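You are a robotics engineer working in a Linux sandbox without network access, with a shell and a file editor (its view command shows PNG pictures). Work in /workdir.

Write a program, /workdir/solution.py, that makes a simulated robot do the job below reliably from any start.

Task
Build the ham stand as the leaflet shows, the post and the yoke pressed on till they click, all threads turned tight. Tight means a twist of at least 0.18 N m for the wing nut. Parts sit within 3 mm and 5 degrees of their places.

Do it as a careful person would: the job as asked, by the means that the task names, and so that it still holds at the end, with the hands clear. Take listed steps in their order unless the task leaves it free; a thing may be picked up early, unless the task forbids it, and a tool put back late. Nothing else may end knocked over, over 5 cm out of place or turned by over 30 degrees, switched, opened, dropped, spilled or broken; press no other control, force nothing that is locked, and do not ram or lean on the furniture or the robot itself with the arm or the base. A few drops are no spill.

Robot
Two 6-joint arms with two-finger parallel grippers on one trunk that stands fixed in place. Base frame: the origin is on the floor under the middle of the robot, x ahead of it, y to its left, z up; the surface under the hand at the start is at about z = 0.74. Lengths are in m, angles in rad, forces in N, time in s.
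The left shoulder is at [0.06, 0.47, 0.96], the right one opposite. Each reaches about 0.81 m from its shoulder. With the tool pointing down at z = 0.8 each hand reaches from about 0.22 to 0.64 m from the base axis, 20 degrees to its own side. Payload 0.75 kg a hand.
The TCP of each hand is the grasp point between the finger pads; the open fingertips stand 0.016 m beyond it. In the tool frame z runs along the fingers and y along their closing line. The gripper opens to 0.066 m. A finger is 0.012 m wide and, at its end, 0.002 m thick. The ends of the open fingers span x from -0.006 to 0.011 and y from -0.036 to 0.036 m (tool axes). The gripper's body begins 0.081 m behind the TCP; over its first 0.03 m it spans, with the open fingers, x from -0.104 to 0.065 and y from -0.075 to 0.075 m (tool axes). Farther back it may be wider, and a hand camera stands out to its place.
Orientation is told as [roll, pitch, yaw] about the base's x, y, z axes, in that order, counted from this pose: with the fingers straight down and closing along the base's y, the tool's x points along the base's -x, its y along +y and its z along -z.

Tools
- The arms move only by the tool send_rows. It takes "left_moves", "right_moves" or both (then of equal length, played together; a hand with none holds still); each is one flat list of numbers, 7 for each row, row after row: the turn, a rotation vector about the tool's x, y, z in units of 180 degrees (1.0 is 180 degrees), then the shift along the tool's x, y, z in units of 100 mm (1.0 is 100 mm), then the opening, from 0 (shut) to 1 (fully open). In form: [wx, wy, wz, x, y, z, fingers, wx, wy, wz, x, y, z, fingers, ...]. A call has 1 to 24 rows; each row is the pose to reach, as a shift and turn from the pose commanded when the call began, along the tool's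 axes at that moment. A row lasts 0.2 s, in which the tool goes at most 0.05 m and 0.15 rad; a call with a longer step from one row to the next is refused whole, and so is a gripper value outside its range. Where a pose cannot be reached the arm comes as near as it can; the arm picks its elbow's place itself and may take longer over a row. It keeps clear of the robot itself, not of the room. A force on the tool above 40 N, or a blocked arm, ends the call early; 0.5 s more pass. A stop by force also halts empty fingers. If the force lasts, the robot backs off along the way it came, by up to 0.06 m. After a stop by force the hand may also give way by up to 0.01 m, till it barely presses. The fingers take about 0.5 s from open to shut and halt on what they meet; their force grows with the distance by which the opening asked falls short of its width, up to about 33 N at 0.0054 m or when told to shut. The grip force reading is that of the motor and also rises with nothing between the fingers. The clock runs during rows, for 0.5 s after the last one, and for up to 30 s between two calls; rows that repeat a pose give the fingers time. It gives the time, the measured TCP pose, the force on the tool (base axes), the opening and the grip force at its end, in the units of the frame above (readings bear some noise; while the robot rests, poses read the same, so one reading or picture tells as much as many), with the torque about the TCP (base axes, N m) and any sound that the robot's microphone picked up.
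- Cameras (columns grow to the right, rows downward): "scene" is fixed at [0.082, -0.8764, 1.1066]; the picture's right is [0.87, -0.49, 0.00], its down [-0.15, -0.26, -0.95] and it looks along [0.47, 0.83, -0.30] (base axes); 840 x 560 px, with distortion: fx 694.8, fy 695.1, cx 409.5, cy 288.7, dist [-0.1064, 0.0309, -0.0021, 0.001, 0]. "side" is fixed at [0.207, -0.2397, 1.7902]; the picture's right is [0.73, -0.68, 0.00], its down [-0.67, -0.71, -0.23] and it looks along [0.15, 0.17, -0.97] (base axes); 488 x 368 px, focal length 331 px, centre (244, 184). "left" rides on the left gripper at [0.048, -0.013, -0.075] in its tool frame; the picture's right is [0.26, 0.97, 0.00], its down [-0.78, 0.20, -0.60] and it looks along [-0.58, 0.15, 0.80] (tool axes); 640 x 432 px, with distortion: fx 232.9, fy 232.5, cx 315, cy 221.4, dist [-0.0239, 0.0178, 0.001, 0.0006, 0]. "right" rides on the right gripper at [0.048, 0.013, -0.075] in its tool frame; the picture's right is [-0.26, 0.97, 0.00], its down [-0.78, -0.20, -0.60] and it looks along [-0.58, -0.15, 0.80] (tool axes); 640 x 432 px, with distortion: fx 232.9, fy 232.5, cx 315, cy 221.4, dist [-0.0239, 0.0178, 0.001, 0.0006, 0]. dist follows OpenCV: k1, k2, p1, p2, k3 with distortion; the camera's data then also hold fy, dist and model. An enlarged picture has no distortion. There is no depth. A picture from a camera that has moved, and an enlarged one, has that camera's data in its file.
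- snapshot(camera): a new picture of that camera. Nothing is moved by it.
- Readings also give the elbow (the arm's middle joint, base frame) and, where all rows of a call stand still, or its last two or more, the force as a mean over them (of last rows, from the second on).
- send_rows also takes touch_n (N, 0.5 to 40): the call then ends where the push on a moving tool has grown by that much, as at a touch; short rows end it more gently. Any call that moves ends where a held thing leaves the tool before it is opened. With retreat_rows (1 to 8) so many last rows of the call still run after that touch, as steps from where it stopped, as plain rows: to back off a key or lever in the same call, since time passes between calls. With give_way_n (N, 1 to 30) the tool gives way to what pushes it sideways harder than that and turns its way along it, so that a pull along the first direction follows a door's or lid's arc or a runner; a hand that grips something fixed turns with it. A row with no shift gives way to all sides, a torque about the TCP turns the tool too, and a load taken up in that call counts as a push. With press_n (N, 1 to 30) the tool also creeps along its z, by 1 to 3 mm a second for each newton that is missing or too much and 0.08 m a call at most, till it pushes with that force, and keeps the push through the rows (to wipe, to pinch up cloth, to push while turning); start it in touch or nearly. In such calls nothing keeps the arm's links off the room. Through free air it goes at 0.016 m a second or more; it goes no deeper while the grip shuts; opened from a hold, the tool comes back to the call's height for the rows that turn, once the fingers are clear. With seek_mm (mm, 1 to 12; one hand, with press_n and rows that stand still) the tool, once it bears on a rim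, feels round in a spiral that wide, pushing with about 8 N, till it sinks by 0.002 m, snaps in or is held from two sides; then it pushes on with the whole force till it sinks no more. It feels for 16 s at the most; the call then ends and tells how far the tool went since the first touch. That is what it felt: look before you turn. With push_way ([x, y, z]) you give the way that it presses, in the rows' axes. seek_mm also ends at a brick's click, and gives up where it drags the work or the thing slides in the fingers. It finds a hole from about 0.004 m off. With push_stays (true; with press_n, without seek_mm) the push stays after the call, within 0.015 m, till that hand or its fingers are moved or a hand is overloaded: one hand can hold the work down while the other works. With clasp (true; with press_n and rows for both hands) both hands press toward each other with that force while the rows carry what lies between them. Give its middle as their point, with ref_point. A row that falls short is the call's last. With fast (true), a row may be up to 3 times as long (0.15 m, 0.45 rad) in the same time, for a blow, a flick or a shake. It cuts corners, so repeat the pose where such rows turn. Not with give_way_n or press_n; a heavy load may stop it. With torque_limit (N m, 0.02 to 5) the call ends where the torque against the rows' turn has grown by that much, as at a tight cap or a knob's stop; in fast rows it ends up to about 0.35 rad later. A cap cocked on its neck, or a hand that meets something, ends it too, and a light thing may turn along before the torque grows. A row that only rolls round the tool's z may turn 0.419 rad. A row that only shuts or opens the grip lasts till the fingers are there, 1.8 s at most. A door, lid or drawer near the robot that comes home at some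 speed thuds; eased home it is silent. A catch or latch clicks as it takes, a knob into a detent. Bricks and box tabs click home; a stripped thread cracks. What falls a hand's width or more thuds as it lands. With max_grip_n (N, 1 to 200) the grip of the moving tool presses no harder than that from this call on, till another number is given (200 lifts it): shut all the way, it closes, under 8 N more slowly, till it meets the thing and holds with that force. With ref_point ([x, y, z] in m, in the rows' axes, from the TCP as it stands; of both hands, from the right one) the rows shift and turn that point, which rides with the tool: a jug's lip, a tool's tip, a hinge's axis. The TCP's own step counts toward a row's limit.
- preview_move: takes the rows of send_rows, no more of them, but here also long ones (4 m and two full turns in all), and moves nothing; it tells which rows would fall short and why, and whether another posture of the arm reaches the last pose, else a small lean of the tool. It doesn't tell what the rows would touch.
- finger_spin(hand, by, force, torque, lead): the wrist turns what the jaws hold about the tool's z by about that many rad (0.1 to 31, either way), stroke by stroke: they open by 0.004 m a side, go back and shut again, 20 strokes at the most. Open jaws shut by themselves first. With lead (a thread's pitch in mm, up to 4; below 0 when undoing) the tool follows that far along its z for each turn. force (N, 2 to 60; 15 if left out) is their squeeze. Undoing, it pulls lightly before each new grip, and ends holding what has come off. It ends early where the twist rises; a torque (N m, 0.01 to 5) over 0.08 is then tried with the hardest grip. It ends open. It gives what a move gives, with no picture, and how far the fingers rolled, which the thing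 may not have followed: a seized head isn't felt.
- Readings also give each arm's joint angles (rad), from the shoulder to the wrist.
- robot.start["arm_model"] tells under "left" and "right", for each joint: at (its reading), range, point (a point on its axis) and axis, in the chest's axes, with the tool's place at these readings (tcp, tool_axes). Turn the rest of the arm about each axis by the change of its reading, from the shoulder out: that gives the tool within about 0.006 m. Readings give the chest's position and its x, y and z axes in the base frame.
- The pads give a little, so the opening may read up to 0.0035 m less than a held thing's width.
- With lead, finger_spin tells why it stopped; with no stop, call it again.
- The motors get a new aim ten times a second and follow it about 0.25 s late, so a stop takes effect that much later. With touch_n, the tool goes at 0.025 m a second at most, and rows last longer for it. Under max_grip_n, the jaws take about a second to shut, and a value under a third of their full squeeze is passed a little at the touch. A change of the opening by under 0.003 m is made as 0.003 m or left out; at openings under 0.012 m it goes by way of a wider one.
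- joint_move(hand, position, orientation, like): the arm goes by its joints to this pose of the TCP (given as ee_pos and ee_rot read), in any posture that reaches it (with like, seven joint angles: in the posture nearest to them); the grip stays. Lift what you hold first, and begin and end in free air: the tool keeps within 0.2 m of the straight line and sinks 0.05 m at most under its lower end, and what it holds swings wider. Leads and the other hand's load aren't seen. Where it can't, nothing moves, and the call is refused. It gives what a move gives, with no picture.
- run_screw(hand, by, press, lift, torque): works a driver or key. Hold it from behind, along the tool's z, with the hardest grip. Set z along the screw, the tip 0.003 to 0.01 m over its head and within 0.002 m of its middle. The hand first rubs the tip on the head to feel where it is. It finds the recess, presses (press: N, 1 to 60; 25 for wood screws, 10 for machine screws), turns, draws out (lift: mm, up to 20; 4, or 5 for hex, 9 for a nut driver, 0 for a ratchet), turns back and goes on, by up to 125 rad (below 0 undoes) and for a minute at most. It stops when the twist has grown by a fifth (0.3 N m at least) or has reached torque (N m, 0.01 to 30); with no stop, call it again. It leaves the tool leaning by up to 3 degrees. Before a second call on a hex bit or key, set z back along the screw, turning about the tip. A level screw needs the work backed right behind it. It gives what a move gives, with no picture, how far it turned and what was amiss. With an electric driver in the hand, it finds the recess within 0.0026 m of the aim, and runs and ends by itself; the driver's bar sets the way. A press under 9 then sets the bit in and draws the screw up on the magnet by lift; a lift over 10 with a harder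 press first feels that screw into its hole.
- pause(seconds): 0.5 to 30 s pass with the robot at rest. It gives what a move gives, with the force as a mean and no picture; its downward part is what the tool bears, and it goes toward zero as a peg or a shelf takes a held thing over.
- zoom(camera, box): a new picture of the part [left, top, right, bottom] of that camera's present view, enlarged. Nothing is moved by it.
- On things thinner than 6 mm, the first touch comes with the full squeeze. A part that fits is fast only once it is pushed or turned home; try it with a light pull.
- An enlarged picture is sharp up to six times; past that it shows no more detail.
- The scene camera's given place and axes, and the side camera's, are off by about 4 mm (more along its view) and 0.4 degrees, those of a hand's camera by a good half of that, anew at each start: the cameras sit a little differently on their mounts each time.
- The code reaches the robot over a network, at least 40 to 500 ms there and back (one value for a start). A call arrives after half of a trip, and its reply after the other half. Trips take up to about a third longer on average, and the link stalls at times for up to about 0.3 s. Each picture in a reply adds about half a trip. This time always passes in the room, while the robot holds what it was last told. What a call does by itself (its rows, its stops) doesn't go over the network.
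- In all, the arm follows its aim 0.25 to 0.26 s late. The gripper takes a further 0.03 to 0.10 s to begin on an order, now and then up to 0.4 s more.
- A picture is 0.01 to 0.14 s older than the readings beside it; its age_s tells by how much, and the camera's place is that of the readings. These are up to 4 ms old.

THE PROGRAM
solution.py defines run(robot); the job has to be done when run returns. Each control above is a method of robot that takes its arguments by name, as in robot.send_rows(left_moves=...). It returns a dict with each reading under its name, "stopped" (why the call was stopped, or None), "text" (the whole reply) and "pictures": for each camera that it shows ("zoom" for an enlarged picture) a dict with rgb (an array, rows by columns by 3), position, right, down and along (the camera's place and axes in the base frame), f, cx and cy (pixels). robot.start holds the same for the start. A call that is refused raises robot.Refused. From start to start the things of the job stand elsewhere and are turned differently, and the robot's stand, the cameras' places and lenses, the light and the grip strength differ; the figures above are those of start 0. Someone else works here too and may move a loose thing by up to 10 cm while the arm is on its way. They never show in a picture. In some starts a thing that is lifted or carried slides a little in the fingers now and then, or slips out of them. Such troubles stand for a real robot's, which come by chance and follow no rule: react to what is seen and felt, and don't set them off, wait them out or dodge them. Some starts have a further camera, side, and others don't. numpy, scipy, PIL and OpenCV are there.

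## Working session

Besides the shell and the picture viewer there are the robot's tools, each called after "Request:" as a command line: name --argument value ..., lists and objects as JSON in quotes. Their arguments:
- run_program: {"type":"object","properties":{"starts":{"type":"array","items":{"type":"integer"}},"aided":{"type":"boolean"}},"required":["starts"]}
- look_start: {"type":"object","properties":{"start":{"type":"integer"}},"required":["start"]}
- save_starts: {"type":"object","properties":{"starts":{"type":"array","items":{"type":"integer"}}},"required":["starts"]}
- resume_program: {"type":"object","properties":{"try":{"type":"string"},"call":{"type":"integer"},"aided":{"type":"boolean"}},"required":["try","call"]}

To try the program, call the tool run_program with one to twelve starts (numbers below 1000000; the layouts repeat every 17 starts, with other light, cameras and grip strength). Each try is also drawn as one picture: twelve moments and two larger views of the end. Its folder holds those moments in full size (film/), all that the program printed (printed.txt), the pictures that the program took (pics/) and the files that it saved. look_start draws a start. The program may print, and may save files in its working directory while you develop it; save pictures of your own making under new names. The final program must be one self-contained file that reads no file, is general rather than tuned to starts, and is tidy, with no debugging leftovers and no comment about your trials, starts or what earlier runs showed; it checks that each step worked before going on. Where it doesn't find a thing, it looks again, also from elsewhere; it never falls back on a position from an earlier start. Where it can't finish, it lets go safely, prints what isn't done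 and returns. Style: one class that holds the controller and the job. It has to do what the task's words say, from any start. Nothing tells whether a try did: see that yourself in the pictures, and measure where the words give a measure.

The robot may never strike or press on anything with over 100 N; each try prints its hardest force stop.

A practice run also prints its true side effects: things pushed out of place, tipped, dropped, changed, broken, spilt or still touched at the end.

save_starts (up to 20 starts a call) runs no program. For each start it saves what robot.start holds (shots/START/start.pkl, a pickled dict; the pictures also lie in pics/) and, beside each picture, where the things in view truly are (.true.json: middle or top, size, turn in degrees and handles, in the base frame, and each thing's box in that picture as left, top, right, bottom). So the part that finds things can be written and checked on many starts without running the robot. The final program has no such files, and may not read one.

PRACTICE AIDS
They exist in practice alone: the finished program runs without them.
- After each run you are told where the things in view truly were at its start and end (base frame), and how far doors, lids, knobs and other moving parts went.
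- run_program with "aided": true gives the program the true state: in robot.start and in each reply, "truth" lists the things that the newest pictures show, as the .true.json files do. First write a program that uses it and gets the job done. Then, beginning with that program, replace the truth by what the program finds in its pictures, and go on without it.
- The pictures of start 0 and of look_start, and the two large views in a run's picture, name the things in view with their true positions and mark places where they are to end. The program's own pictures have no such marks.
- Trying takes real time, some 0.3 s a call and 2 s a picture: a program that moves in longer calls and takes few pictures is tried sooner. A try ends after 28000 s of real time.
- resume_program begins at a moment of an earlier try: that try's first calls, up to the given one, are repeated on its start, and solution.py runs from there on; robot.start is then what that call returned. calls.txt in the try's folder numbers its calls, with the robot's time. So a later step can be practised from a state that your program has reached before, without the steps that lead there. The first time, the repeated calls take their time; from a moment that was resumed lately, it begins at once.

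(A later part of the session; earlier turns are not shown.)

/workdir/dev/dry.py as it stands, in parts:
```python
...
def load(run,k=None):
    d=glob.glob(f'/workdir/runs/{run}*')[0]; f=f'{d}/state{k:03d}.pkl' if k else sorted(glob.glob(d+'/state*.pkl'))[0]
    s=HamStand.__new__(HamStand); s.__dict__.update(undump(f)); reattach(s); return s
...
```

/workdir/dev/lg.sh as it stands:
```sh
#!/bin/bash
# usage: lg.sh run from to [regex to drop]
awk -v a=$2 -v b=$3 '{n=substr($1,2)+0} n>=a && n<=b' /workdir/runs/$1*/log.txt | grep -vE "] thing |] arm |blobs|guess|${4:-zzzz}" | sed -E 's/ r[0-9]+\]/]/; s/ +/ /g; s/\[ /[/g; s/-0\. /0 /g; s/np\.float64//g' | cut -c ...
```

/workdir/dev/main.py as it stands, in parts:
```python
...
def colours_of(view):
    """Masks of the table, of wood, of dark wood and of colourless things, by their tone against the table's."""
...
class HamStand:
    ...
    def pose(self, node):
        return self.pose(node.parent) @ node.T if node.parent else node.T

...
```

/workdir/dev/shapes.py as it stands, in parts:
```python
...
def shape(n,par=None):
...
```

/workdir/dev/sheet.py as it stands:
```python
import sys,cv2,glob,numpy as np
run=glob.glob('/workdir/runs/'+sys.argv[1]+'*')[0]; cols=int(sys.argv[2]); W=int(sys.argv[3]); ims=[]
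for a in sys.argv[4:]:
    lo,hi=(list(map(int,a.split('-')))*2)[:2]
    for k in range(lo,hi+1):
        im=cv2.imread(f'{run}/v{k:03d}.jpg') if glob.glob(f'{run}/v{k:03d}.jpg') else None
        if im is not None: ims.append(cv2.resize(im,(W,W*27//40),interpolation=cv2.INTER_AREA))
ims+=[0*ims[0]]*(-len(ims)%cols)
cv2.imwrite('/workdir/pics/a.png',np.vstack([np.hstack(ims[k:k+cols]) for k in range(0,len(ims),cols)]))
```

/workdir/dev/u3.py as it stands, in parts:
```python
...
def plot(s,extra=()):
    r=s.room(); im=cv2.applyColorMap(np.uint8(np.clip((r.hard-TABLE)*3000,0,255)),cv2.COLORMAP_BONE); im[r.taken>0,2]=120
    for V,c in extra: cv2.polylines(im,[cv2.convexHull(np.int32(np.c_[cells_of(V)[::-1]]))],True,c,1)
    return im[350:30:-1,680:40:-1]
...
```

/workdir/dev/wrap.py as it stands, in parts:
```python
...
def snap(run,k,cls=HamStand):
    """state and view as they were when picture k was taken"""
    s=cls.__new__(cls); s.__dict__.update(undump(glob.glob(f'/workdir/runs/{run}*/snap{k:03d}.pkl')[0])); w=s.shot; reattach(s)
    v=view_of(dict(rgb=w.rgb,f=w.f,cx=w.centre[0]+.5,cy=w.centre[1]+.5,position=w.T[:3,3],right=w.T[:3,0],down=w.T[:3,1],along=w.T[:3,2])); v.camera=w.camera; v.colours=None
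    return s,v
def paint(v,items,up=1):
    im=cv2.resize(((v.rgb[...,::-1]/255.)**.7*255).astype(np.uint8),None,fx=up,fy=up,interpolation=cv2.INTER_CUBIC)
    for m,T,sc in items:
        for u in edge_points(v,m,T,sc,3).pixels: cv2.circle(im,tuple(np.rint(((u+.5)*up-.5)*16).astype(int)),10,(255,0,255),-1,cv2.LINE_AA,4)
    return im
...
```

Request:
run_program --starts '[119,120,122,123,126,128,129,130,131,132,133,134]'

```text
start 119: the program ran to its end; ended at 1123 s after 618 calls; force stops 0; side effects: none; picture: runs/028_start119/film.png
truly, at the start (base frame, m): ham stand board middle [0.568, -0.052, 0.764], turned -89.0 degrees; glide ring middle [0.367, 0.166, 0.744], turned 39.0 degrees; swivel cradle middle [0.387, 0.295, 0.76], turned -95.0 degrees; wooden brace middle [0.326, -0.08, 0.749], turned -104.0 degrees; clamp bar middle [0.288, -0.294, 0.747], turned -1.0 degrees; wooden post middle [0.4, -0.295, 0.754], turned -118.0 degrees; hoof yoke middle [0.55, -0.368, 0.776], turned -77.0 degrees; wing nut middle [0.329, 0.076, 0.751], turned 80.0 degrees; wing nut middle [0.425, 0.06, 0.751], turned 73.0 degrees; sealing ring middle [0.375, -0.54, 0.76], turned 90.0 degrees; leaflet middle [0.773, -0.162, 0.873], turned -91.0 degrees; star disc middle [0.46, -0.54, 0.761], turned 90.0 degrees; disc board middle [0.46, -0.54, 0.749], turned -90.0 degrees
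truly, at the end (base frame, m): ham stand board middle [0.481, -0.132, 0.764], turned -89.0 degrees; glide ring middle [0.48, -0.042, 0.772], turned -74.0 degrees; swivel cradle middle [0.48, -0.043, 0.797], turned 91.0 degrees; wooden brace middle [0.483, -0.23, 0.798], turned -89.0 degrees; clamp bar middle [0.483, -0.273, 0.965], turned 91.0 degrees; wooden post middle [0.484, -0.272, 0.836], turned 91.0 degrees; hoof yoke middle [0.484, -0.272, 0.944], turned -90.0 degrees; wing nut middle [0.526, -0.272, 0.984], turned 105.0 degrees; wing nut middle [0.442, -0.273, 0.984], turned 105.0 degrees; folded blue t-shirt middle [0.4, 0.475, 0.771], turned -89.0 degrees; folded white t-shirt middle [0.41, 0.479, 0.75], turned -91.0 degrees; sealing ring middle [0.375, -0.54, 0.76], turned 90.0 degrees; star disc middle [0.46, -0.54, 0.761], turned 90.0 degrees; disc board middle [0.46, -0.54, 0.749], turned -90.0 degrees; handle knob middle [0.365, -0.67, 0.749], turned 90.0 degrees; ribbon disc middle [0.545, -0.54, 0.761], turned 90.0 degrees
Mishap: the ring does not go on
The ham stand is built.

start 120: the program ran to its end; ended at 339 s after 175 calls; force stops 0; side effects: none; picture: runs/028_start120/film.png
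truly, at the start (base frame, m): ham stand board middle [0.557, 0.003, 0.764], turned -94.0 degrees; glide ring middle [0.549, 0.281, 0.744], turned 139.0 degrees; swivel cradle middle [0.442, 0.273, 0.76], turned -116.0 degrees; wooden brace middle [0.359, 0.137, 0.749], turned -76.0 degrees; clamp bar middle [0.66, -0.313, 0.747], turned -148.0 degrees; wooden post middle [0.394, -0.111, 0.754], turned -97.0 degrees; hoof yoke middle [0.476, -0.282, 0.756], turned -72.0 degrees; wing nut middle [0.38, 0.043, 0.751], turned 76.0 degrees; wing nut middle [0.313, 0.394, 0.751], turned -39.0 degrees; sealing ring middle [0.375, -0.44, 0.76], turned 90.0 degrees; star disc middle [0.46, -0.44, 0.761], turned 90.0 degrees; disc board middle [0.46, -0.44, 0.749], turned -90.0 degrees; ribbon disc middle [0.545, -0.44, 0.761], turned 90.0 degrees
truly, at the end (base frame, m): ham stand board middle [0.447, -0.137, 0.764], turned -101.0 degrees; glide ring middle [0.464, -0.049, 0.772], turned 154.0 degrees; swivel cradle middle [0.464, -0.048, 0.797], turned 79.0 degrees; wooden brace middle [0.359, 0.137, 0.749], turned -76.0 degrees; clamp bar middle [0.66, -0.313, 0.747], turned -148.0 degrees; wooden post middle [0.319, -0.078, 0.754], turned -94.0 degrees; hoof yoke middle [0.58, -0.355, 0.756], turned -93.0 degrees; wing nut middle [0.38, 0.043, 0.751], turned 76.0 degrees; wing nut middle [0.313, 0.394, 0.751], turned -39.0 degrees; sealing ring middle [0.375, -0.44, 0.76], turned 90.0 degrees; star disc middle [0.46, -0.44, 0.761], turned 90.0 degrees; folded blue t-shirt middle [0.4, 0.575, 0.771], turned -89.0 degrees; handle knob middle [0.365, -0.57, 0.749], turned 90.0 degrees; disc board middle [0.46, -0.44, 0.749], turned -90.0 degrees; folded white t-shirt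 middle [0.41, 0.579, 0.75], turned -91.0 degrees; ribbon disc middle [0.545, -0.44, 0.761], turned 90.0 degrees
Mishap: the ring is not where it was
Mishap: there is no way to move the nut
Mishap: there is no way to move the nut
Mishap: there is no way to move the nut
Mishap: there is no way to move the nut
Not done: post, brace, yoke, bar, nut, nut

start 122: the program ran to its end; ended at 1360 s after 657 calls; force stops 0; side effects: none; picture: runs/028_start122/film.png
truly, at the start (base frame, m): ham stand board middle [0.612, -0.068, 0.764], turned -90.0 degrees; glide ring middle [0.316, 0.121, 0.744], turned -98.0 degrees; swivel cradle middle [0.403, 0.264, 0.76], turned -103.0 degrees; wooden brace middle [0.446, 0.131, 0.749], turned -102.0 degrees; clamp bar middle [0.637, -0.352, 0.747], turned 165.0 degrees; wooden post middle [0.455, -0.111, 0.754], turned 80.0 degrees; hoof yoke middle [0.434, -0.242, 0.756], turned 27.0 degrees; wing nut middle [0.59, 0.185, 0.751], turned 39.0 degrees; wing nut middle [0.505, 0.35, 0.751], turned -102.0 degrees
truly, at the end (base frame, m): ham stand board middle [0.452, -0.119, 0.764], turned -88.0 degrees; glide ring middle [0.449, -0.029, 0.772], turned 48.0 degrees; swivel cradle middle [0.449, -0.029, 0.797], turned 92.0 degrees; wooden brace middle [0.456, -0.217, 0.798], turned -88.0 degrees; clamp bar middle [0.458, -0.259, 0.965], turned 92.0 degrees; wooden post middle [0.458, -0.259, 0.836], turned 92.0 degrees; hoof yoke middle [0.458, -0.259, 0.944], turned -88.0 degrees; wing nut middle [0.499, -0.258, 0.984], turned 107.0 degrees; wing nut middle [0.416, -0.261, 0.984], turned 107.0 degrees; sealing ring middle [0.425, -0.49, 0.76], turned 90.0 degrees; folded blue t-shirt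 middle [0.45, 0.525, 0.771], turned -89.0 degrees; folded white t-shirt middle [0.46, 0.529, 0.75], turned -91.0 degrees; star disc middle [0.51, -0.49, 0.761], turned 90.0 degrees; handle knob middle [0.415, -0.62, 0.749], turned 90.0 degrees; disc board middle [0.51, -0.49, 0.749], turned -90.0 degrees; ribbon disc middle [0.595, -0.49, 0.761], turned 90.0 degrees
Mishap: the brace is not where it was
Mishap: a move was stopped: stopped in row 15 (left hand): the held thing left the tool; the commanded pose is now the measured one
The ham stand is built.

start 123: the program ran to its end; ended at 1149 s after 568 calls; force stops 0; side effects: none; picture: runs/028_start123/film.png
truly, at the start (base frame, m): ham stand board middle [0.546, 0.065, 0.764], turned -99.0 degrees; glide ring middle [0.36, 0.202, 0.744], turned -178.0 degrees; swivel cradle middle [0.401, 0.407, 0.76], turned -104.0 degrees; wooden brace middle [0.351, 0.065, 0.749], turned -88.0 degrees; clamp bar middle [0.372, -0.259, 0.747], turned -100.0 degrees; wooden post middle [0.342, -0.075, 0.754], turned -94.0 degrees; hoof yoke middle [0.662, -0.274, 0.756], turned 95.0 degrees; wing nut middle [0.349, 0.299, 0.751], turned -158.0 degrees; wing nut middle [0.402, 0.327, 0.751], turned -79.0 degrees; folded blue t-shirt middle [0.4, 0.575, 0.771], turned -89.0 degrees; folded white t-shirt middle [0.41, 0.579, 0.75], turned -91.0 degrees
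truly, at the end (base frame, m): ham stand board middle [0.464, -0.14, 0.764], turned -100.0 degrees; glide ring middle [0.479, -0.051, 0.772], turned -69.0 degrees; swivel cradle middle [0.479, -0.051, 0.797], turned 80.0 degrees; wooden brace middle [0.447, -0.236, 0.798], turned -99.0 degrees; clamp bar middle [0.441, -0.278, 0.965], turned 80.0 degrees; wooden post middle [0.44, -0.278, 0.836], turned 80.0 degrees; hoof yoke middle [0.44, -0.278, 0.944], turned -100.0 degrees; wing nut middle [0.399, -0.271, 0.984], turned 113.0 degrees; wing nut middle [0.482, -0.285, 0.984], turned 107.0 degrees; sealing ring middle [0.375, -0.44, 0.76], turned 90.0 degrees; star disc middle [0.46, -0.44, 0.761], turned 90.0 degrees; folded blue t-shirt middle [0.4, 0.575, 0.771], turned -89.0 degrees; handle knob middle [0.365, -0.57, 0.749], turned 90.0 degrees; disc board middle [0.46, -0.44, 0.749], turned -90.0 degrees; ribbon disc middle [0.545, -0.44, 0.761], turned 90.0 degrees; cross handle middle [0.37, -0.685, 0.747], turned -84.0 degrees
Mishap: the post is not where it was
Mishap: the brace is not where it was
Mishap: the yoke is not where it was
The ham stand is built.

start 126: the program ran to its end; ended at 1243 s after 684 calls; force stops 0; side effects: none; picture: runs/028_start126/film.png
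truly, at the start (base frame, m): ham stand board middle [0.588, -0.108, 0.764], turned -83.0 degrees; glide ring middle [0.537, 0.186, 0.744], turned 70.0 degrees; swivel cradle middle [0.402, 0.113, 0.76], turned 158.0 degrees; wooden brace middle [0.415, -0.047, 0.749], turned -87.0 degrees; clamp bar middle [0.386, -0.368, 0.747], turned -33.0 degrees; wooden post middle [0.397, -0.185, 0.754], turned -82.0 degrees; hoof yoke middle [0.677, -0.412, 0.756], turned -88.0 degrees; wing nut middle [0.419, 0.2, 0.751], turned 175.0 degrees; wing nut middle [0.414, 0.326, 0.751], turned 163.0 degrees; sealing ring middle [0.425, -0.54, 0.76], turned 90.0 degrees; star disc middle [0.51, -0.54, 0.761], turned 90.0 degrees; disc board middle [0.51, -0.54, 0.749], turned -90.0 degrees
truly, at the end (base frame, m): ham stand board middle [0.434, -0.096, 0.764], turned -87.0 degrees; glide ring middle [0.43, -0.006, 0.772], turned 114.0 degrees; swivel cradle middle [0.43, -0.005, 0.797], turned 93.0 degrees; wooden brace middle [0.44, -0.193, 0.798], turned -87.0 degrees; clamp bar middle [0.442, -0.235, 0.965], turned 93.0 degrees; wooden post middle [0.442, -0.235, 0.836], turned 94.0 degrees; hoof yoke middle [0.442, -0.235, 0.944], turned -87.0 degrees; wing nut middle [0.4, -0.237, 0.984], turned -69.0 degrees; wing nut middle [0.484, -0.233, 0.984], turned -75.0 degrees; folded blue t-shirt middle [0.45, 0.475, 0.771], turned -89.0 degrees; sealing ring middle [0.425, -0.54, 0.76], turned 90.0 degrees; folded white t-shirt middle [0.46, 0.479, 0.75], turned -91.0 degrees; star disc middle [0.51, -0.54, 0.761], turned 90.0 degrees; disc board middle [0.51, -0.54, 0.749], turned -90.0 degrees; handle knob middle [0.415, -0.67, 0.749], turned 90.0 degrees; ribbon disc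 middle [0.595, -0.54, 0.761], turned 90.0 degrees
Mishap: a move was stopped: stopped in row 5 (left hand): the held thing left the tool; the commanded pose is now the measured one
Mishap: a move was stopped: stopped in row 8 (left hand): the held thing left the tool; the commanded pose is now the measured one
Mishap: a move was stopped: stopped in row 11 (left hand): the held thing left the tool; the commanded pose is now the measured one
Mishap: the yoke is not where it was
The ham stand is built.

start 128: the program ran to its end; ended at 1183 s after 637 calls; force stops 0; side effects: none; picture: runs/028_start128/film.png
truly, at the start (base frame, m): ham stand board middle [0.546, -0.02, 0.764], turned 84.0 degrees; glide ring middle [0.327, 0.372, 0.744], turned -146.0 degrees; swivel cradle middle [0.599, 0.351, 0.76], turned 112.0 degrees; wooden brace middle [0.355, 0.161, 0.749], turned -124.0 degrees; clamp bar middle [0.665, -0.305, 0.747], turned -89.0 degrees; wooden post middle [0.363, -0.115, 0.754], turned -86.0 degrees; hoof yoke middle [0.428, -0.293, 0.756], turned 134.0 degrees; wing nut middle [0.463, 0.312, 0.751], turned -98.0 degrees; wing nut middle [0.592, 0.259, 0.751], turned 151.0 degrees; sealing ring middle [0.375, -0.39, 0.76], turned 90.0 degrees; star disc middle [0.46, -0.39, 0.761], turned 90.0 degrees; disc board middle [0.46, -0.39, 0.749], turned -90.0 degrees; ribbon disc middle [0.545, -0.39, 0.761], turned 90.0 degrees
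truly, at the end (base frame, m): ham stand board middle [0.411, 0.011, 0.764], turned 90.0 degrees; glide ring middle [0.411, -0.078, 0.772], turned -45.0 degrees; swivel cradle middle [0.411, -0.079, 0.797], turned 90.0 degrees; wooden brace middle [0.411, 0.109, 0.798], turned 90.0 degrees; clamp bar middle [0.411, 0.15, 0.965], turned -90.0 degrees; wooden post middle [0.41, 0.151, 0.836], turned 91.0 degrees; hoof yoke middle [0.41, 0.151, 0.944], turned -90.0 degrees; wing nut middle [0.452, 0.151, 0.984], turned -131.0 degrees; wing nut middle [0.368, 0.151, 0.984], turned -142.0 degrees; sealing ring middle [0.375, -0.39, 0.76], turned 90.0 degrees; handle knob middle [0.365, -0.52, 0.749], turned 90.0 degrees; star disc middle [0.46, -0.39, 0.761], turned 90.0 degrees; disc board middle [0.46, -0.39, 0.749], turned -90.0 degrees; folded blue t-shirt middle [0.4, 0.625, 0.771], turned -89.0 degrees; folded white t-shirt middle [0.41, 0.63, 0.75], turned -91.0 degrees; cross handle middle [0.37, -0.635, 0.747], turned -84.0 degrees
Mishap: the post is not where it was
Mishap: the fingers missed the post
The ham stand is built.

start 129: the program ran to its end; ended at 775 s after 361 calls; force stops 0; side effects: none; picture: runs/028_start129/film.png
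truly, at the start (base frame, m): ham stand board middle [0.585, 0.056, 0.764], turned -89.0 degrees; glide ring middle [0.354, 0.212, 0.744], turned -171.0 degrees; swivel cradle middle [0.376, 0.397, 0.76], turned -176.0 degrees; wooden brace middle [0.43, 0.124, 0.749], turned -96.0 degrees; clamp bar middle [0.406, -0.289, 0.747], turned -120.0 degrees; wooden post middle [0.437, -0.018, 0.754], turned -103.0 degrees; hoof yoke middle [0.555, -0.203, 0.756], turned 87.0 degrees; wing nut middle [0.497, 0.43, 0.751], turned -74.0 degrees; wing nut middle [0.456, 0.27, 0.751], turned 88.0 degrees
truly, at the end (base frame, m): ham stand board middle [0.585, 0.056, 0.764], turned -89.0 degrees; glide ring middle [0.354, 0.212, 0.744], turned -171.0 degrees; swivel cradle middle [0.376, 0.397, 0.76], turned -176.0 degrees; wooden brace middle [0.43, 0.124, 0.749], turned -96.0 degrees; clamp bar middle [0.406, -0.289, 0.747], turned -120.0 degrees; wooden post middle [0.437, -0.018, 0.754], turned -103.0 degrees; hoof yoke middle [0.555, -0.203, 0.756], turned 87.0 degrees; wing nut middle [0.497, 0.43, 0.751], turned -74.0 degrees; wing nut middle [0.456, 0.27, 0.751], turned 88.0 degrees; sealing ring middle [0.425, -0.39, 0.76], turned 90.0 degrees; handle knob middle [0.415, -0.52, 0.749], turned 90.0 degrees; star disc middle [0.51, -0.39, 0.761], turned 90.0 degrees; disc board middle [0.51, -0.39, 0.749], turned -90.0 degrees; folded blue t-shirt middle [0.45, 0.625, 0.771], turned -89.0 degrees; cross handle middle [0.42, -0.635, 0.747], turned -84.0 degrees; folded white t-shirt middle [0.46, 0.629, 0.75], turned -91.0 degrees
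Mishap: the yoke is nowhere to be seen
Mishap: the yoke is nowhere to be seen
Mishap: the yoke is nowhere to be seen
Mishap: the yoke is nowhere to be seen
Not done: ring, cradle, post, brace, yoke, bar, nut, nut

start 130: the program ran to its end; ended at 1082 s after 606 calls; force stops 0; side effects: none; picture: runs/028_start130/film.png
truly, at the start (base frame, m): ham stand board middle [0.564, 0.075, 0.764], turned -94.0 degrees; glide ring middle [0.311, 0.4, 0.744], turned -161.0 degrees; swivel cradle middle [0.606, 0.349, 0.76], turned -12.0 degrees; wooden brace middle [0.367, 0.147, 0.749], turned -87.0 degrees; clamp bar middle [0.35, -0.228, 0.747], turned -91.0 degrees; wooden post middle [0.352, -0.038, 0.754], turned -116.0 degrees; hoof yoke middle [0.556, -0.211, 0.756], turned -93.0 degrees; wing nut middle [0.374, 0.398, 0.751], turned -52.0 degrees; wing nut middle [0.327, 0.255, 0.751], turned -167.0 degrees; sealing ring middle [0.375, -0.39, 0.76], turned 90.0 degrees
truly, at the end (base frame, m): ham stand board middle [0.41, 0.031, 0.764], turned -109.0 degrees; glide ring middle [0.441, 0.116, 0.772], turned 108.0 degrees; swivel cradle middle [0.44, 0.116, 0.797], turned 71.0 degrees; wooden brace middle [0.378, -0.06, 0.798], turned -109.0 degrees; clamp bar middle [0.363, -0.1, 0.965], turned -109.0 degrees; wooden post middle [0.364, -0.101, 0.836], turned -109.0 degrees; hoof yoke middle [0.364, -0.101, 0.944], turned -110.0 degrees; wing nut middle [0.324, -0.087, 0.984], turned 137.0 degrees; wing nut middle [0.404, -0.115, 0.984], turned -55.0 degrees; sealing ring middle [0.375, -0.39, 0.76], turned 90.0 degrees; handle knob middle [0.365, -0.52, 0.749], turned 90.0 degrees; star disc middle [0.46, -0.39, 0.761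], turned 90.0 degrees; disc board middle [0.46, -0.39, 0.749], turned -90.0 degrees; folded blue t-shirt middle [0.4, 0.625, 0.771], turned -89.0 degrees; cross handle middle [0.37, -0.635, 0.747], turned -84.0 degrees; ribbon disc middle [0.545, -0.39, 0.761], turned 90.0 degrees
Mishap: the yoke is not where it was
The ham stand is built.

start 131: the program ran to its end; ended at 1286 s after 604 calls; force stops 0; side effects: none; picture: runs/028_start131/film.png
truly, at the start (base frame, m): ham stand board middle [0.546, 0.179, 0.764], turned -90.0 degrees; glide ring middle [0.303, 0.301, 0.744], turned -121.0 degrees; swivel cradle middle [0.391, 0.291, 0.76], turned -4.0 degrees; wooden brace middle [0.394, 0.176, 0.749], turned -85.0 degrees; clamp bar middle [0.399, -0.231, 0.747], turned -74.0 degrees; wooden post middle [0.346, 0.027, 0.754], turned -91.0 degrees; hoof yoke middle [0.475, -0.089, 0.756], turned -77.0 degrees; wing nut middle [0.38, 0.451, 0.751], turned 25.0 degrees; wing nut middle [0.681, 0.356, 0.751], turned -178.0 degrees; folded blue t-shirt middle [0.4, 0.675, 0.771], turned -89.0 degrees; folded white t-shirt middle [0.41, 0.679, 0.75], turned -91.0 degrees; sealing ring middle [0.375, -0.34, 0.76], turned 90.0 degrees
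truly, at the end (base frame, m): ham stand board middle [0.436, 0.05, 0.764], turned -113.0 degrees; glide ring middle [0.472, 0.132, 0.772], turned -83.0 degrees; swivel cradle middle [0.471, 0.133, 0.797], turned 67.0 degrees; wooden brace middle [0.397, -0.039, 0.798], turned -113.0 degrees; clamp bar middle [0.38, -0.079, 0.965], turned 66.0 degrees; wooden post middle [0.38, -0.079, 0.836], turned -113.0 degrees; hoof yoke middle [0.38, -0.079, 0.944], turned -114.0 degrees; wing nut middle [0.342, -0.062, 0.984], turned 136.0 degrees; wing nut middle [0.419, -0.096, 0.984], turned 133.0 degrees; handle knob middle [0.365, -0.47, 0.749], turned 90.0 degrees; sealing ring middle [0.375, -0.34, 0.76], turned 90.0 degrees; star disc middle [0.46, -0.34, 0.761], turned 90.0 degrees; cross handle middle [0.37, -0.585, 0.747], turned -84.0 degrees; disc board middle [0.46, -0.34, 0.749], turned -90.0 degrees; churro press foot middle [0.495, -0.54, 0.758], turned 90.0 degrees; ribbon disc middle [0.545, -0.34, 0.761], turned 90.0 degrees
The ham stand is built.

start 132: the program ran to its end; ended at 1111 s after 641 calls; force stops 0; side effects: none; picture: runs/028_start132/film.png
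truly, at the start (base frame, m): ham stand board middle [0.538, -0.035, 0.764], turned -96.0 degrees; glide ring middle [0.494, 0.229, 0.744], turned 175.0 degrees; swivel cradle middle [0.352, 0.127, 0.76], turned -173.0 degrees; wooden brace middle [0.371, 0.023, 0.749], turned -95.0 degrees; clamp bar middle [0.439, -0.329, 0.747], turned -10.0 degrees; wooden post middle [0.363, -0.214, 0.754], turned -96.0 degrees; hoof yoke middle [0.553, -0.328, 0.756], turned 18.0 degrees; wing nut middle [0.385, 0.335, 0.751], turned 50.0 degrees; wing nut middle [0.442, 0.238, 0.751], turned -86.0 degrees; sealing ring middle [0.375, -0.49, 0.76], turned 90.0 degrees
truly, at the end (base frame, m): ham stand board middle [0.417, -0.003, 0.764], turned -96.0 degrees; glide ring middle [0.426, 0.086, 0.772], turned 35.0 degrees; swivel cradle middle [0.425, 0.087, 0.797], turned 85.0 degrees; wooden brace middle [0.407, -0.1, 0.798], turned -96.0 degrees; clamp bar middle [0.402, -0.141, 0.965], turned -96.0 degrees; wooden post middle [0.403, -0.142, 0.836], turned 84.0 degrees; hoof yoke middle [0.403, -0.142, 0.944], turned -96.0 degrees; wing nut middle [0.445, -0.146, 0.984], turned 126.0 degrees; wing nut middle [0.361, -0.138, 0.984], turned 131.0 degrees; sealing ring middle [0.375, -0.49, 0.76], turned 90.0 degrees; folded blue t-shirt middle [0.4, 0.525, 0.771], turned -89.0 degrees; folded white t-shirt middle [0.41, 0.529, 0.75], turned -91.0 degrees; star disc middle [0.46, -0.49, 0.761], turned 90.0 degrees; disc board middle [0.46, -0.49, 0.749], turned -90.0 degrees; handle knob middle [0.365, -0.62, 0.749], turned 90.0 degrees; ribbon disc middle [0.545, -0.49, 0.761], turned 90.0 degrees
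Mishap: the cradle is not where it was
Mishap: the brace does not go on
The ham stand is built.

start 133: the program ran to its end; ended at 322 s after 162 calls; force stops 0; side effects: none; picture: runs/028_start133/film.png
truly, at the start (base frame, m): ham stand board middle [0.548, 0.027, 0.764], turned -88.0 degrees; glide ring middle [0.38, 0.317, 0.744], turned 76.0 degrees; swivel cradle middle [0.578, 0.379, 0.76], turned 62.0 degrees; wooden brace middle [0.355, 0.088, 0.749], turned -98.0 degrees; clamp bar middle [0.549, -0.336, 0.747], turned -87.0 degrees; wooden post middle [0.395, -0.09, 0.754], turned -108.0 degrees; hoof yoke middle [0.664, -0.25, 0.756], turned -65.0 degrees; wing nut middle [0.392, 0.252, 0.751], turned 39.0 degrees; wing nut middle [0.482, 0.359, 0.751], turned 24.0 degrees; sealing ring middle [0.375, -0.44, 0.76], turned 90.0 degrees; star disc middle [0.46, -0.44, 0.761], turned 90.0 degrees; disc board middle [0.46, -0.44, 0.749], turned -90.0 degrees
truly, at the end (base frame, m): ham stand board middle [0.413, 0.002, 0.764], turned -95.0 degrees; glide ring middle [0.422, 0.091, 0.772], turned 70.0 degrees; swivel cradle middle [0.422, 0.091, 0.797], turned 85.0 degrees; wooden brace middle [0.297, 0.281, 0.749], turned 17.0 degrees; clamp bar middle [0.549, -0.336, 0.747], turned -87.0 degrees; wooden post middle [0.298, -0.073, 0.754], turned -98.0 degrees; hoof yoke middle [0.664, -0.25, 0.756], turned -65.0 degrees; wing nut middle [0.392, 0.252, 0.751], turned 39.0 degrees; wing nut middle [0.482, 0.359, 0.751], turned 24.0 degrees; sealing ring middle [0.375, -0.44, 0.76], turned 90.0 degrees; star disc middle [0.46, -0.44, 0.761], turned 90.0 degrees; folded blue t-shirt middle [0.4, 0.575, 0.771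], turned -89.0 degrees; handle knob middle [0.365, -0.57, 0.749], turned 90.0 degrees; disc board middle [0.46, -0.44, 0.749], turned -90.0 degrees; folded white t-shirt middle [0.41, 0.579, 0.75], turned -91.0 degrees; ribbon disc middle [0.545, -0.44, 0.761], turned 90.0 degrees
Mishap: the post is not where it was
Mishap: there is no way to move the post
Mishap: there is no way to move the post
Mishap: there is no way to move the post
Mishap: there is no way to move the post
Not done: post, brace, yoke, bar, nut, nut

start 134: the program ran to its end; ended at 426 s after 251 calls; force stops 0; side effects: none; picture: runs/028_start134/film.png
truly, at the start (base frame, m): ham stand board middle [0.552, 0.035, 0.764], turned -88.0 degrees; glide ring middle [0.476, 0.466, 0.744], turned 39.0 degrees; swivel cradle middle [0.597, 0.358, 0.76], turned -146.0 degrees; wooden brace middle [0.33, 0.138, 0.749], turned -113.0 degrees; clamp bar middle [0.573, -0.243, 0.747], turned 128.0 degrees; wooden post middle [0.386, -0.018, 0.754], turned -77.0 degrees; hoof yoke middle [0.371, -0.219, 0.756], turned 82.0 degrees; wing nut middle [0.501, 0.305, 0.751], turned -83.0 degrees; wing nut middle [0.337, 0.286, 0.751], turned 163.0 degrees
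truly, at the end (base frame, m): ham stand board middle [0.457, 0.035, 0.764], turned -111.0 degrees; glide ring middle [0.49, 0.118, 0.772], turned -66.0 degrees; swivel cradle middle [0.489, 0.119, 0.797], turned 69.0 degrees; wooden brace middle [0.33, 0.138, 0.749], turned -113.0 degrees; clamp bar middle [0.573, -0.243, 0.747], turned 128.0 degrees; wooden post middle [0.406, -0.096, 0.837], turned -112.0 degrees; hoof yoke middle [0.371, -0.219, 0.756], turned 82.0 degrees; wing nut middle [0.501, 0.305, 0.751], turned -83.0 degrees; wing nut middle [0.337, 0.286, 0.751], turned 163.0 degrees; sealing ring middle [0.375, -0.39, 0.76], turned 90.0 degrees; handle knob middle [0.365, -0.52, 0.749], turned 90.0 degrees; star disc middle [0.46, -0.39, 0.761], turned 90.0 degrees; disc board middle [0.46, -0.39, 0.749], turned -90.0 degrees; folded blue t-shirt middle [0.4, 0.625, 0.771], turned -89.0 degrees; ribbon disc middle [0.545, -0.39, 0.761], turned 90.0 degrees; cross handle middle [0.37, -0.635, 0.747], turned -84.0 degrees
Mishap: the post is not where it was
Mishap: the post is not where it was
Mishap: the post is not where it was
Mishap: the post is not where it was
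Not done: post, brace, yoke, bar, nut, nut
```

```bash
cd /workdir; grep "TROUBLE" runs/028_start*/log.txt | sed -E "s/runs.028_start//; s/.log.txt:/ /; s/ r[0-9]+\]/]/; s/\('([a-z_]+)', [0-9]+\)/\1/g; s/the commanded pose is now the measured one//; s/TROUBLE//" | cut -c1-190; for r in 119 122 131; do tail -n1 runs/028_start$r/log.txt; done
```

```text
119 [163 280s]  the ring does not go on [step, mount, carry, insert, engage]
120 [104 198s]  the ring is not where it was [step, mount, carry, pick, reach, confirm]
120 [165 292s]  there is no way to move the nut [step, fetch_early, park, carry]
120 [167 302s]  there is no way to move the nut [step, fetch_early, park, carry]
120 [169 311s]  there is no way to move the nut [step, fetch_early, park, carry]
120 [171 320s]  there is no way to move the nut [step, fetch_early, park, carry]
122 [61 122s]  the brace is not where it was [step, bring_board_near, park, carry, pick, reach, confirm]
122 [105 216s]  a move was stopped: stopped in row 15 (left hand): the held thing left the tool;  [step, bring_board_near, slide, follow]
123 [152 299s]  the post is not where it was [step, mount, carry, pick, reach, confirm]
123 [189 370s]  the brace is not where it was [step, mount, carry, pick, reach, confirm]
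123 [248 485s]  the yoke is not where it was [step, mount, carry, pick, reach, confirm]
126 [90 164s]  a move was stopped: stopped in row 5 (left hand): the held thing left the tool;  [step, bring_board_near, park, carry, set_down, travel, follow]
126 [135 241s]  a move was stopped: stopped in row 8 (left hand): the held thing left the tool;  [step, bring_board_near, slide, follow]
126 [183 337s]  a move was stopped: stopped in row 11 (left hand): the held thing left the tool;  [step, bring_board_near, slide, follow]
126 [391 693s]  the yoke is not where it was [step, mount, carry, pick, reach, confirm]
128 [213 381s]  the post is not where it was [step, mount, carry, pick, reach, confirm]
128 [227 410s]  the fingers missed the post [step, mount, carry, pick]
129 [118 232s]  the yoke is nowhere to be seen [step, find]
129 [198 408s]  the yoke is nowhere to be seen [step, find]
129 [278 586s]  the yoke is nowhere to be seen [step, find]
129 [358 767s]  the yoke is nowhere to be seen [step, find]
130 [308 524s]  the yoke is not where it was [step, mount, carry, pick, reach, confirm]
132 [60 102s]  the cradle is not where it was [step, bring_board_near, park, carry, pick, reach, confirm]
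132 [314 518s]  the brace does not go on [step, mount, carry, insert, engage]
133 [38 66s]  the post is not where it was [step, bring_board_near, park, carry, pick, reach, confirm]
133 [153 282s]  there is no way to move the post [step, mount, carry]
133 [155 291s]  there is no way to move the post [step, mount, carry]
133 [157 300s]  there is no way to move the post [step, mount, carry]
133 [159 308s]  there is no way to move the post [step, mount, carry]
134 [191 331s]  the post is not where it was [step, secure, press_home, reach, confirm]
134 [209 358s]  the post is not where it was [step, secure, press_home, reach, confirm]
134 [227 386s]  the post is not where it was [step, secure, press_home, reach, confirm]
134 [244 412s]  the post is not where it was [step, secure, press_home, reach, confirm]
[618 1122s r1802] SAVED 
[657 1360s r2084] SAVED 
[604 1286s r1973] SAVED 
```

```bash
cd /workdir; dev/lg.sh 028_start134 185 232 "follow|doubt|trim|set_fingers" 140; dev/lg.sh 028_start129 0 60 "follow| v[0-9]+ |doubt|trim|set_fingers" 140; grep -E "(blobs|guess).* yoke" runs/028_start129/log.txt | head -24 | cut -c1-150
```

```text
[186 317s] > press_home post
[189 328s] v189 right post 0.44 0.49 n 561 d [1. -0.6 -0.3 0.1 -0.5 -0.8] m2 1 
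[191 331s] v191 right post 0.37 0.45 n 462 d [-0.1 0.5 0.6 0.1 0.1 0. ] REJ 
[191 331s] TROUBLE the post is not where it was [('step', 1780), ('secure', 1731), ('press_home', 1570), ('reach', 1375), ('confirm', 1356)]
[196 338s] > find post
[197 338s] v197 right board 0.86 n 273 d [0.9 0.3 1.1 0.1 -0.1 -0.1] m2 1 
[197 338s] v197 right yoke 0.66 0.66 n 59 d [-0.2 0.2 -0.1 0 0. 0 ] m2 1 
[199 338s] find_on_seat False
[201 346s] v201 right board 0.85 n 250 d [0.7 1.2 0.9 0.2 -0.1 -0.1] m2 1 
[201 346s] v201 right brace 0.91 n 120 d [0.1 0.2 0.1 0. 0 0 ] m2 1 
[201 346s] v201 right yoke 0.70 n 128 d [0 -0.1 0.2 0 0. 0 ] m2 1 
[201 346s] v201 right bar 0.93 n 35 d [-0.1 0 -0.3 0. 0. 0 ] m2 2 
[201 346s] v201 right nut 0.79 n 56 d [0. 0 -0.1 0 0 0 ] m2 1 
[204 346s] v204 right post 0.62 0.69 n 436 d [-1.1 0.2 -1.1 -0.2 -0.8 -0.1] m2 7 
[204 346s] find_on_seat True
[204 346s] > press_home post
[207 355s] v207 right post 0.43 0.48 n 522 d [2.6 -0.1 -0.2 0. -0.1 -0.2] m2 3 
[209 358s] v209 right post 0.33 0.40 n 447 d [0.4 0.1 0.1 0. 0 -0.1] REJ 
[209 358s] TROUBLE the post is not where it was [('step', 1780), ('secure', 1731), ('press_home', 1570), ('reach', 1375), ('confirm', 1356)]
[214 366s] > find post
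[215 366s] v215 right board 0.84 n 365 d [-2.8 0.6 -0.2 0. 0.3 0.2] m2 4 
[215 366s] v215 right yoke 0.67 0.67 n 96 d [-0.1 0.1 0 0 0. -0.1] m2 1 
[217 366s] find_on_seat False
[220 374s] v220 right board 0.83 n 245 d [0.6 -0.3 0. 0 0 0 ] m2 0 
[220 374s] v220 right brace 0.91 n 124 d [0.1 0 -0.2 0 0 0 ] m2 1 
[220 374s] v220 right yoke 0.72 n 126 d [0 -0.1 0.2 0 0. 0 ] m2 0 
[220 374s] v220 right bar 0.93 n 34 d [0 0. -0.3 0. 0. 0. ] m2 2 
[220 374s] v220 right nut 0.70 n 58 d [0. 0. 0.1 0. 0 0. ] m2 1 
[223 374s] v223 right post 0.70 n 447 d [-0.3 0.3 -0.2 0. 0.3 0 ] m2 1 
[223 374s] find_on_seat True
[223 374s] > press_home post
[225 383s] v225 right post 0.43 0.43 n 531 d [1.4 -0.4 -0.2 0 -0.1 -0.1] m2 1 
[227 386s] v227 right post 0.37 0.37 n 464 d [-0.2 0.2 0.2 0. 0 0. ] REJ 
[227 386s] TROUBLE the post is not where it was [('step', 1780), ('secure', 1731), ('press_home', 1570), ('reach', 1375), ('confirm', 1356)]
[232 393s] > find post
[7 9s] fingers ['0.70', '0.73'] [3.05 1.25 -2.19 3.1 1.26 -0.44]
[27 38s] fingers ['0.70', '0.70'] [0.52 -1.14 -2.51 -2.12 -1.37 2.2 ]
[40 60s] SAVED 
[40 60s] > find yoke
[13 9s r35]   blobs v8 yoke []
[17 22s r47]   blobs v17 yoke []
[20 26s r54]   blobs v20 yoke [(0.84, [0.56, -0.35])]
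[21 26s r56]    guess v21 yoke [ 0.56 -0.35] 0.34 311
[21 26s r57]    guess v21 yoke [ 0.58 -0.35] 0.34 320
[21 26s r58]    guess v21 yoke [ 0.6  -0.36] 0.27 260
[21 26s r58]    guess v21 yoke [ 0.56 -0.36] 0.33 318
[21 26s r59]    guess v21 yoke [ 0.56 -0.36] 0.38 186
[21 26s r59]    guess v21 yoke [ 0.58 -0.4 ] 0.17 399
[21 26s r60]    guess v21 yoke [ 0.56 -0.39] 0.13 468
[21 26s r61]    guess v21 yoke [ 0.61 -0.37] 0.17 280
[23 32s r66]   blobs v23 yoke []
[28 38s r77]   blobs v28 yoke []
[30 42s r86]   blobs v30 yoke [(0.82, [0.53, -0.61]), (0.62, [0.42, -0.62])]
[31 42s r88]    guess v31 yoke [ 0.53 -0.61] 0.11 647
[31 42s r88]    guess v31 yoke [ 0.57 -0.58] 0.14 640
[31 42s r89]    guess v31 yoke [ 0.52 -0.6 ] 0.13 677
[31 42s r89]    guess v31 yoke [ 0.58 -0.59] 0.14 663
[31 42s r90]    guess v31 yoke [ 0.55 -0.58] 0.14 677
[31 42s r90]    guess v31 yoke [ 0.54 -0.62] 0.13 627
[31 42s r90]    guess v31 yoke [ 0.54 -0.59] 0.14 721
[31 42s r91]    guess v31 yoke [ 0.56 -0.56] 0.13 676
[32 42s r93]    guess v32 yoke [ 0.42 -0.62] 0.27 79
[32 42s r93]    guess v32 yoke [ 0.4  -0.62] 0.25 70
```

```bash
cd /workdir; python3 - <<'E'
import cv2,numpy as np,glob
fs=['028_start129/v033','028_start129/v035','028_start129/v038','028_start134/v189','028_start134/v191','028_start134/v185']
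print([f[-8:] for f in sorted(glob.glob('runs/028_start129/v0[23]*'))])
E
grep -E "(blobs|guess).* yoke" runs/028_start129/log.txt | sed -n '25,200p' | grep blobs | cut -c1-120 | head -24; dev/lg.sh 028_start134 170 186 "follow|doubt|trim|set_fingers" 140
```

```text
['v020.jpg', 'v021.jpg', 'v023.jpg', 'v026.jpg', 'v027.jpg', 'v028.jpg', 'v030.jpg', 'v031.jpg', 'v032.jpg', 'v034.jpg', 'v035.jpg', 'v037.jpg', 'v038.jpg']
[34 49s r100]   blobs v34 yoke [(0.83, [0.55, 0.2])]
[37 55s r111]   blobs v37 yoke [(0.69, [0.54, -0.62])]
[40 60s r123]   blobs v40 yoke []
[41 60s r125]   blobs v41 yoke [(0.74, [0.52, -0.6])]
[44 67s r135]   blobs v44 yoke []
[47 76s r144]   blobs v47 yoke [(0.81, [0.53, -0.61]), (0.65, [0.42, -0.62])]
[52 88s r162]   blobs v52 yoke [(0.78, [0.55, 0.2])]
[56 100s r176]   blobs v56 yoke [(0.76, [0.56, 0.2])]
[60 109s r188]   blobs v60 yoke [(0.69, [0.55, 0.23])]
[64 118s r199]   blobs v64 yoke [(0.88, [0.55, 0.2])]
[68 126s r209]   blobs v68 yoke []
[71 131s r216]   blobs v71 yoke []
[74 137s r223]   blobs v74 yoke []
[77 144s r232]   blobs v77 yoke [(0.78, [0.53, -0.61])]
[81 154s r243]   blobs v81 yoke [(0.86, [0.58, -0.4])]
[85 164s r256]   blobs v85 yoke [(0.84, [0.56, 0.2])]
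[89 174s r267]   blobs v89 yoke [(0.85, [0.58, -0.59]), (0.77, [0.56, 0.23])]
[94 186s r283]   blobs v94 yoke [(0.72, [0.57, 0.26])]
[98 196s r294]   blobs v98 yoke []
[101 203s r302]   blobs v101 yoke [(0.76, [0.53, -0.61])]
[105 211s r313]   blobs v105 yoke [(0.85, [0.55, 0.22])]
[109 218s r323]   blobs v109 yoke [(0.67, [0.55, -0.62])]
[113 225s r330]   blobs v113 yoke []
[116 232s r338]   blobs v116 yoke [(0.69, [0.54, -0.62])]
[171 295s] v171 left post 0.69 0.70 n 315 d [0 0 0. 0. 0 0.] m2 0 
[171 295s] v171 left board 0.94 n 95 d [0 0.2 0 0. 0.1 0. ] m2 2 
[174 300s] v174 left post 0.59 0.71 n 312 d [0 -0.1 0.1 0.2 0 0.8] m2 0 MOVED
[174 300s] v174 left board 0.90 n 64 d [-0.3 0.1 -0.2 0. 0. 0 ] m2 0 
[174 300s] height_over [0. -0.4 12. -0.1 0.3 0.8]
[175 303s] push 3 N: left [0.6 -0.3 2.7 -0.5 0.3 0.2] F [-11.3, 10.6, 6.5]
[177 304s] v177 left post 0.70 0.69 n 309 d [0. 0. 0. 0.2 -0.1 0.1] m2 0 
[177 304s] v177 left board 0.87 n 57 d [0.1 -0.4 0.3 0 0 0. ] m2 2 
[177 304s] height_over [0.5 0.3 2.1 -0.2 -0.4 0.3]
[178 306s] push 10 N: left [-0.1 -1.6 1.1 -0.3 0.5 0.2] F [-9.5, 11.1, 12.8]
[180 308s] v180 left post 0.41 0.72 n 300 d [0.1 0.2 0.1 1.1 -0.3 0.2] m2 0 MOVED
[180 308s] v180 left board 0.83 n 56 d [-0.6 -0.4 -0.1 0 0.1 -0.1] m2 2 
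[180 308s] height_over [0.2 0.3 4.1 -0.6 0.8 0.2]
[181 310s] push 16 N: left [1.7 -0.5 1.6 -0.7 0.7 0.8] F [-7.1, 7.5, 19.3]
[183 312s] v183 left post 0.73 n 294 d [0. 0.1 0.1 0.8 -0.3 0 ] m2 1 
[183 312s] v183 left board 0.87 n 56 d [0.2 0.4 -0.2 0. 0. 0. ] m2 1 
[183 312s] height_over [0.6 0.3 4.3 -0.4 -0.2 0.3]
[186 317s] > press_home post
```

```bash
cd /workdir/dev; cat > w7.py <<'E'
from wrap import *
run=sys.argv[1]; ims=[]
for k in map(int,sys.argv[2:]):
    s,v=snap(run,k); c=colours_of(v); m=np.zeros(v.rgb.shape,np.uint8); m[c['table']]=(0,120,0); m[c['wood']]=(60,160,230); m[c['dark']]=(30,60,120); m[c['plain']]=(200,200,200)
    im=paint(v,[(t.model,s.pose(t),[]) for t in s.things if t.found]); ims.append(cv2.resize(np.hstack([im,m]),(1200,405),interpolation=cv2.INTER_AREA))
cv2.imwrite('../pics/a.png',np.vstack(ims))
E
python3 w7.py 028_start129 34 37
```

```text
(no output)
```

View /workdir/pics/a.png

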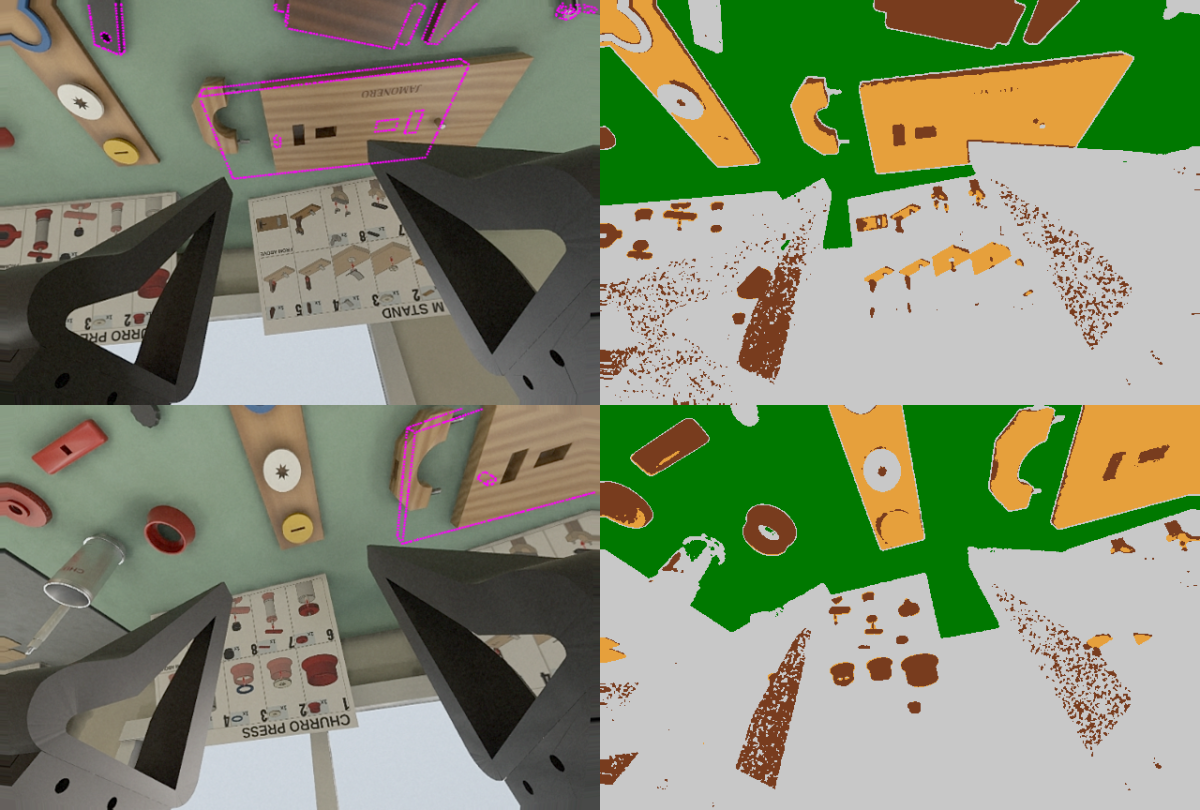

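```bash
cd /workdir; for d in runs/02[78]_start*; do echo -n "${d: -3}: "; grep -E "guess v[0-9]+ board" $d/log.txt | head -8 | sed -E 's/.*guess v([0-9]+) board \[[^]]*\] /\1:/' | awk '{printf "%s ",$1}'; echo -n " | "; awk '{n=substr($1,2)+0} n<42' $d/log.txt | grep -E "v[0-9]+ (left|right|scene) board" | sed -E 's/.* board ([0-9.]+) .*n ([0-9]+) .*/\1/' | tr '\n' ' '; echo; done; grep -E "v[0-9]+ (left|right|scene) " runs/02[78]_start*/log.txt | awk -F'[][ ]+' '$2<42' | sed -E 's/.* v[0-9]+ (\w+) (\w+) ([0-9. ]+) n ([0-9]+).*/\1 \2 \4 \3/' | awk '$1!="scene"{s=$4>$5?$4:$5; if($3>40) print $2,s}' | sort -k1,1 -k2,2n | awk '{a[$1]=a[$1]" "$2; n[$1]++} END{for(k in a) print k,n[k],substr(a[k],1,70)}'
```

```text
103: 5:0.78 5:0.90 5:0.78 5:0.90 5:0.78 5:0.51  | 0.90 0.84 0.73 0.92 0.90 0.89 0.93 0.91 0.92 0.91 
104: 5:0.79 5:0.90 5:0.79 5:0.53 5:0.79 5:0.90  | 0.90 0.83 0.92 0.92 0.90 0.91 0.93 0.92 0.91 0.92 
108: 5:0.82 5:0.92 5:0.82 5:0.92 5:0.82 5:0.92  | 0.92 0.87 0.91 0.91 0.88 0.92 0.94 0.92 0.89 0.91 0.88 0.88 
110: 5:0.81 5:0.93 5:0.81 5:0.93 5:0.81 5:0.93  | 0.93 0.78 0.90 0.90 0.80 0.94 0.92 0.91 0.94 
119: 5:0.79 5:0.90 5:0.79 5:0.90 5:0.79 5:0.90  | 0.90 0.83 0.90 0.91 0.88 0.90 0.91 0.93 0.93 0.91 
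120: 5:0.77 5:0.87 5:0.77 5:0.87 5:0.77 5:0.87 5:0.10 5:0.09  | 0.87 0.89 0.90 0.92 0.89 0.90 0.92 0.90 0.93 0.89 
122: 5:0.77 5:0.88 5:0.40 5:0.41 5:0.51 5:0.56  | 0.89 0.94 0.93 0.91 0.84 0.92 0.93 0.89 0.90 
123: 5:0.81 5:0.91 5:0.81 5:0.91 5:0.81 5:0.91  | 0.91 0.88 0.91 0.91 0.89 0.90 0.91 0.86 0.85 0.92 
126: 5:0.76 5:0.89 5:0.76 5:0.89 5:0.44 5:0.88  | 0.88 0.91 0.80 0.82 0.93 0.88 0.93 0.92 0.82 0.91 
128: 5:0.89 5:0.79 5:0.89 5:0.79 5:0.89 5:0.79  | 0.89 0.90 0.92 0.91 0.90 0.91 0.94 0.91 0.90 0.82 
129: 9:0.82 9:0.78 9:0.86 9:0.84 9:0.76 9:0.81 9:0.34 9:0.54  | 0.86 0.70 0.51 0.35 0.79 0.61 0.51 0.35 0.44 
130: 5:0.79 5:0.89 5:0.79 5:0.89 5:0.79 5:0.51  | 0.89 0.90 0.92 0.92 0.89 0.90 0.94 0.91 0.89 0.88 
131: 5:0.73 5:0.84 5:0.11 5:0.11 5:0.73 5:0.84 5:0.10 5:0.10  | 0.84 0.92 0.93 0.91 0.86 0.89 0.79 0.87 0.82 0.91 
132: 5:0.81 5:0.91 5:0.81 5:0.91 5:0.81 5:0.91  | 0.91 0.90 0.91 0.91 0.84 0.91 0.93 0.90 0.93 0.90 
133: 5:0.85 5:0.92 5:0.84 5:0.92 5:0.85 5:0.92  | 0.92 0.91 0.92 0.92 0.91 0.91 0.93 0.93 0.93 0.91 0.93 
134: 5:0.81 5:0.90 5:0.81 5:0.90 5:0.81 5:0.50  | 0.90 0.86 0.90 0.89 0.85 0.90 0.92 0.90 0.90 0.91 
yoke 52  0.67 0.68 0.68 0.71 0.71 0.72 0.72 0.73 0.73 0.73 0.74 0.74 0.74 0.74
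cradle 63  0.59 0.64 0.70 0.70 0.72 0.72 0.73 0.74 0.74 0.75 0.76 0.77 0.78 0.78
nut 60  0.57 0.62 0.66 0.68 0.71 0.71 0.73 0.73 0.73 0.73 0.73 0.74 0.74 0.76
board 129  0.36 0.42 0.51 0.53 0.61 0.70 0.73 0.78 0.79 0.79 0.80 0.80 0.82 0.82
ring 44  0.59 0.60 0.61 0.61 0.64 0.64 0.66 0.66 0.67 0.67 0.69 0.71 0.71 0.71
brace 58  0.46 0.58 0.63 0.72 0.72 0.74 0.75 0.75 0.77 0.77 0.77 0.78 0.79 0.79
post 77  0.24 0.62 0.63 0.66 0.66 0.67 0.67 0.68 0.68 0.68 0.69 0.69 0.70 0.71
bar 59  0.75 0.76 0.81 0.82 0.84 0.84 0.84 0.84 0.85 0.85 0.85 0.85 0.85 0.86
```

```bash
cd /workdir; python3 dev/sheet.py 028_start134 3 400 180 183 189 191 204 209; cp pics/a.png pics/b.png; cd dev; cat > w8.py <<'E'
from dry import *
cv2.imwrite('../pics/c.png',np.hstack([plot(load('028_start120',165)),plot(load('028_start133',153))]))
a,b=cv2.imread('../pics/b.png'),cv2.imread('../pics/c.png'); cv2.imwrite('../pics/a.png',np.vstack([a,cv2.resize(b,(a.shape[1],300))]))
E
python3 w8.py
```

```text
import 0.9103145599365234 {'ring': 10, 'cradle': 36, 'post': 85, 'brace': 165, 'yoke': 66, 'bar': 68, 'nut': 37} [240, 59]
```

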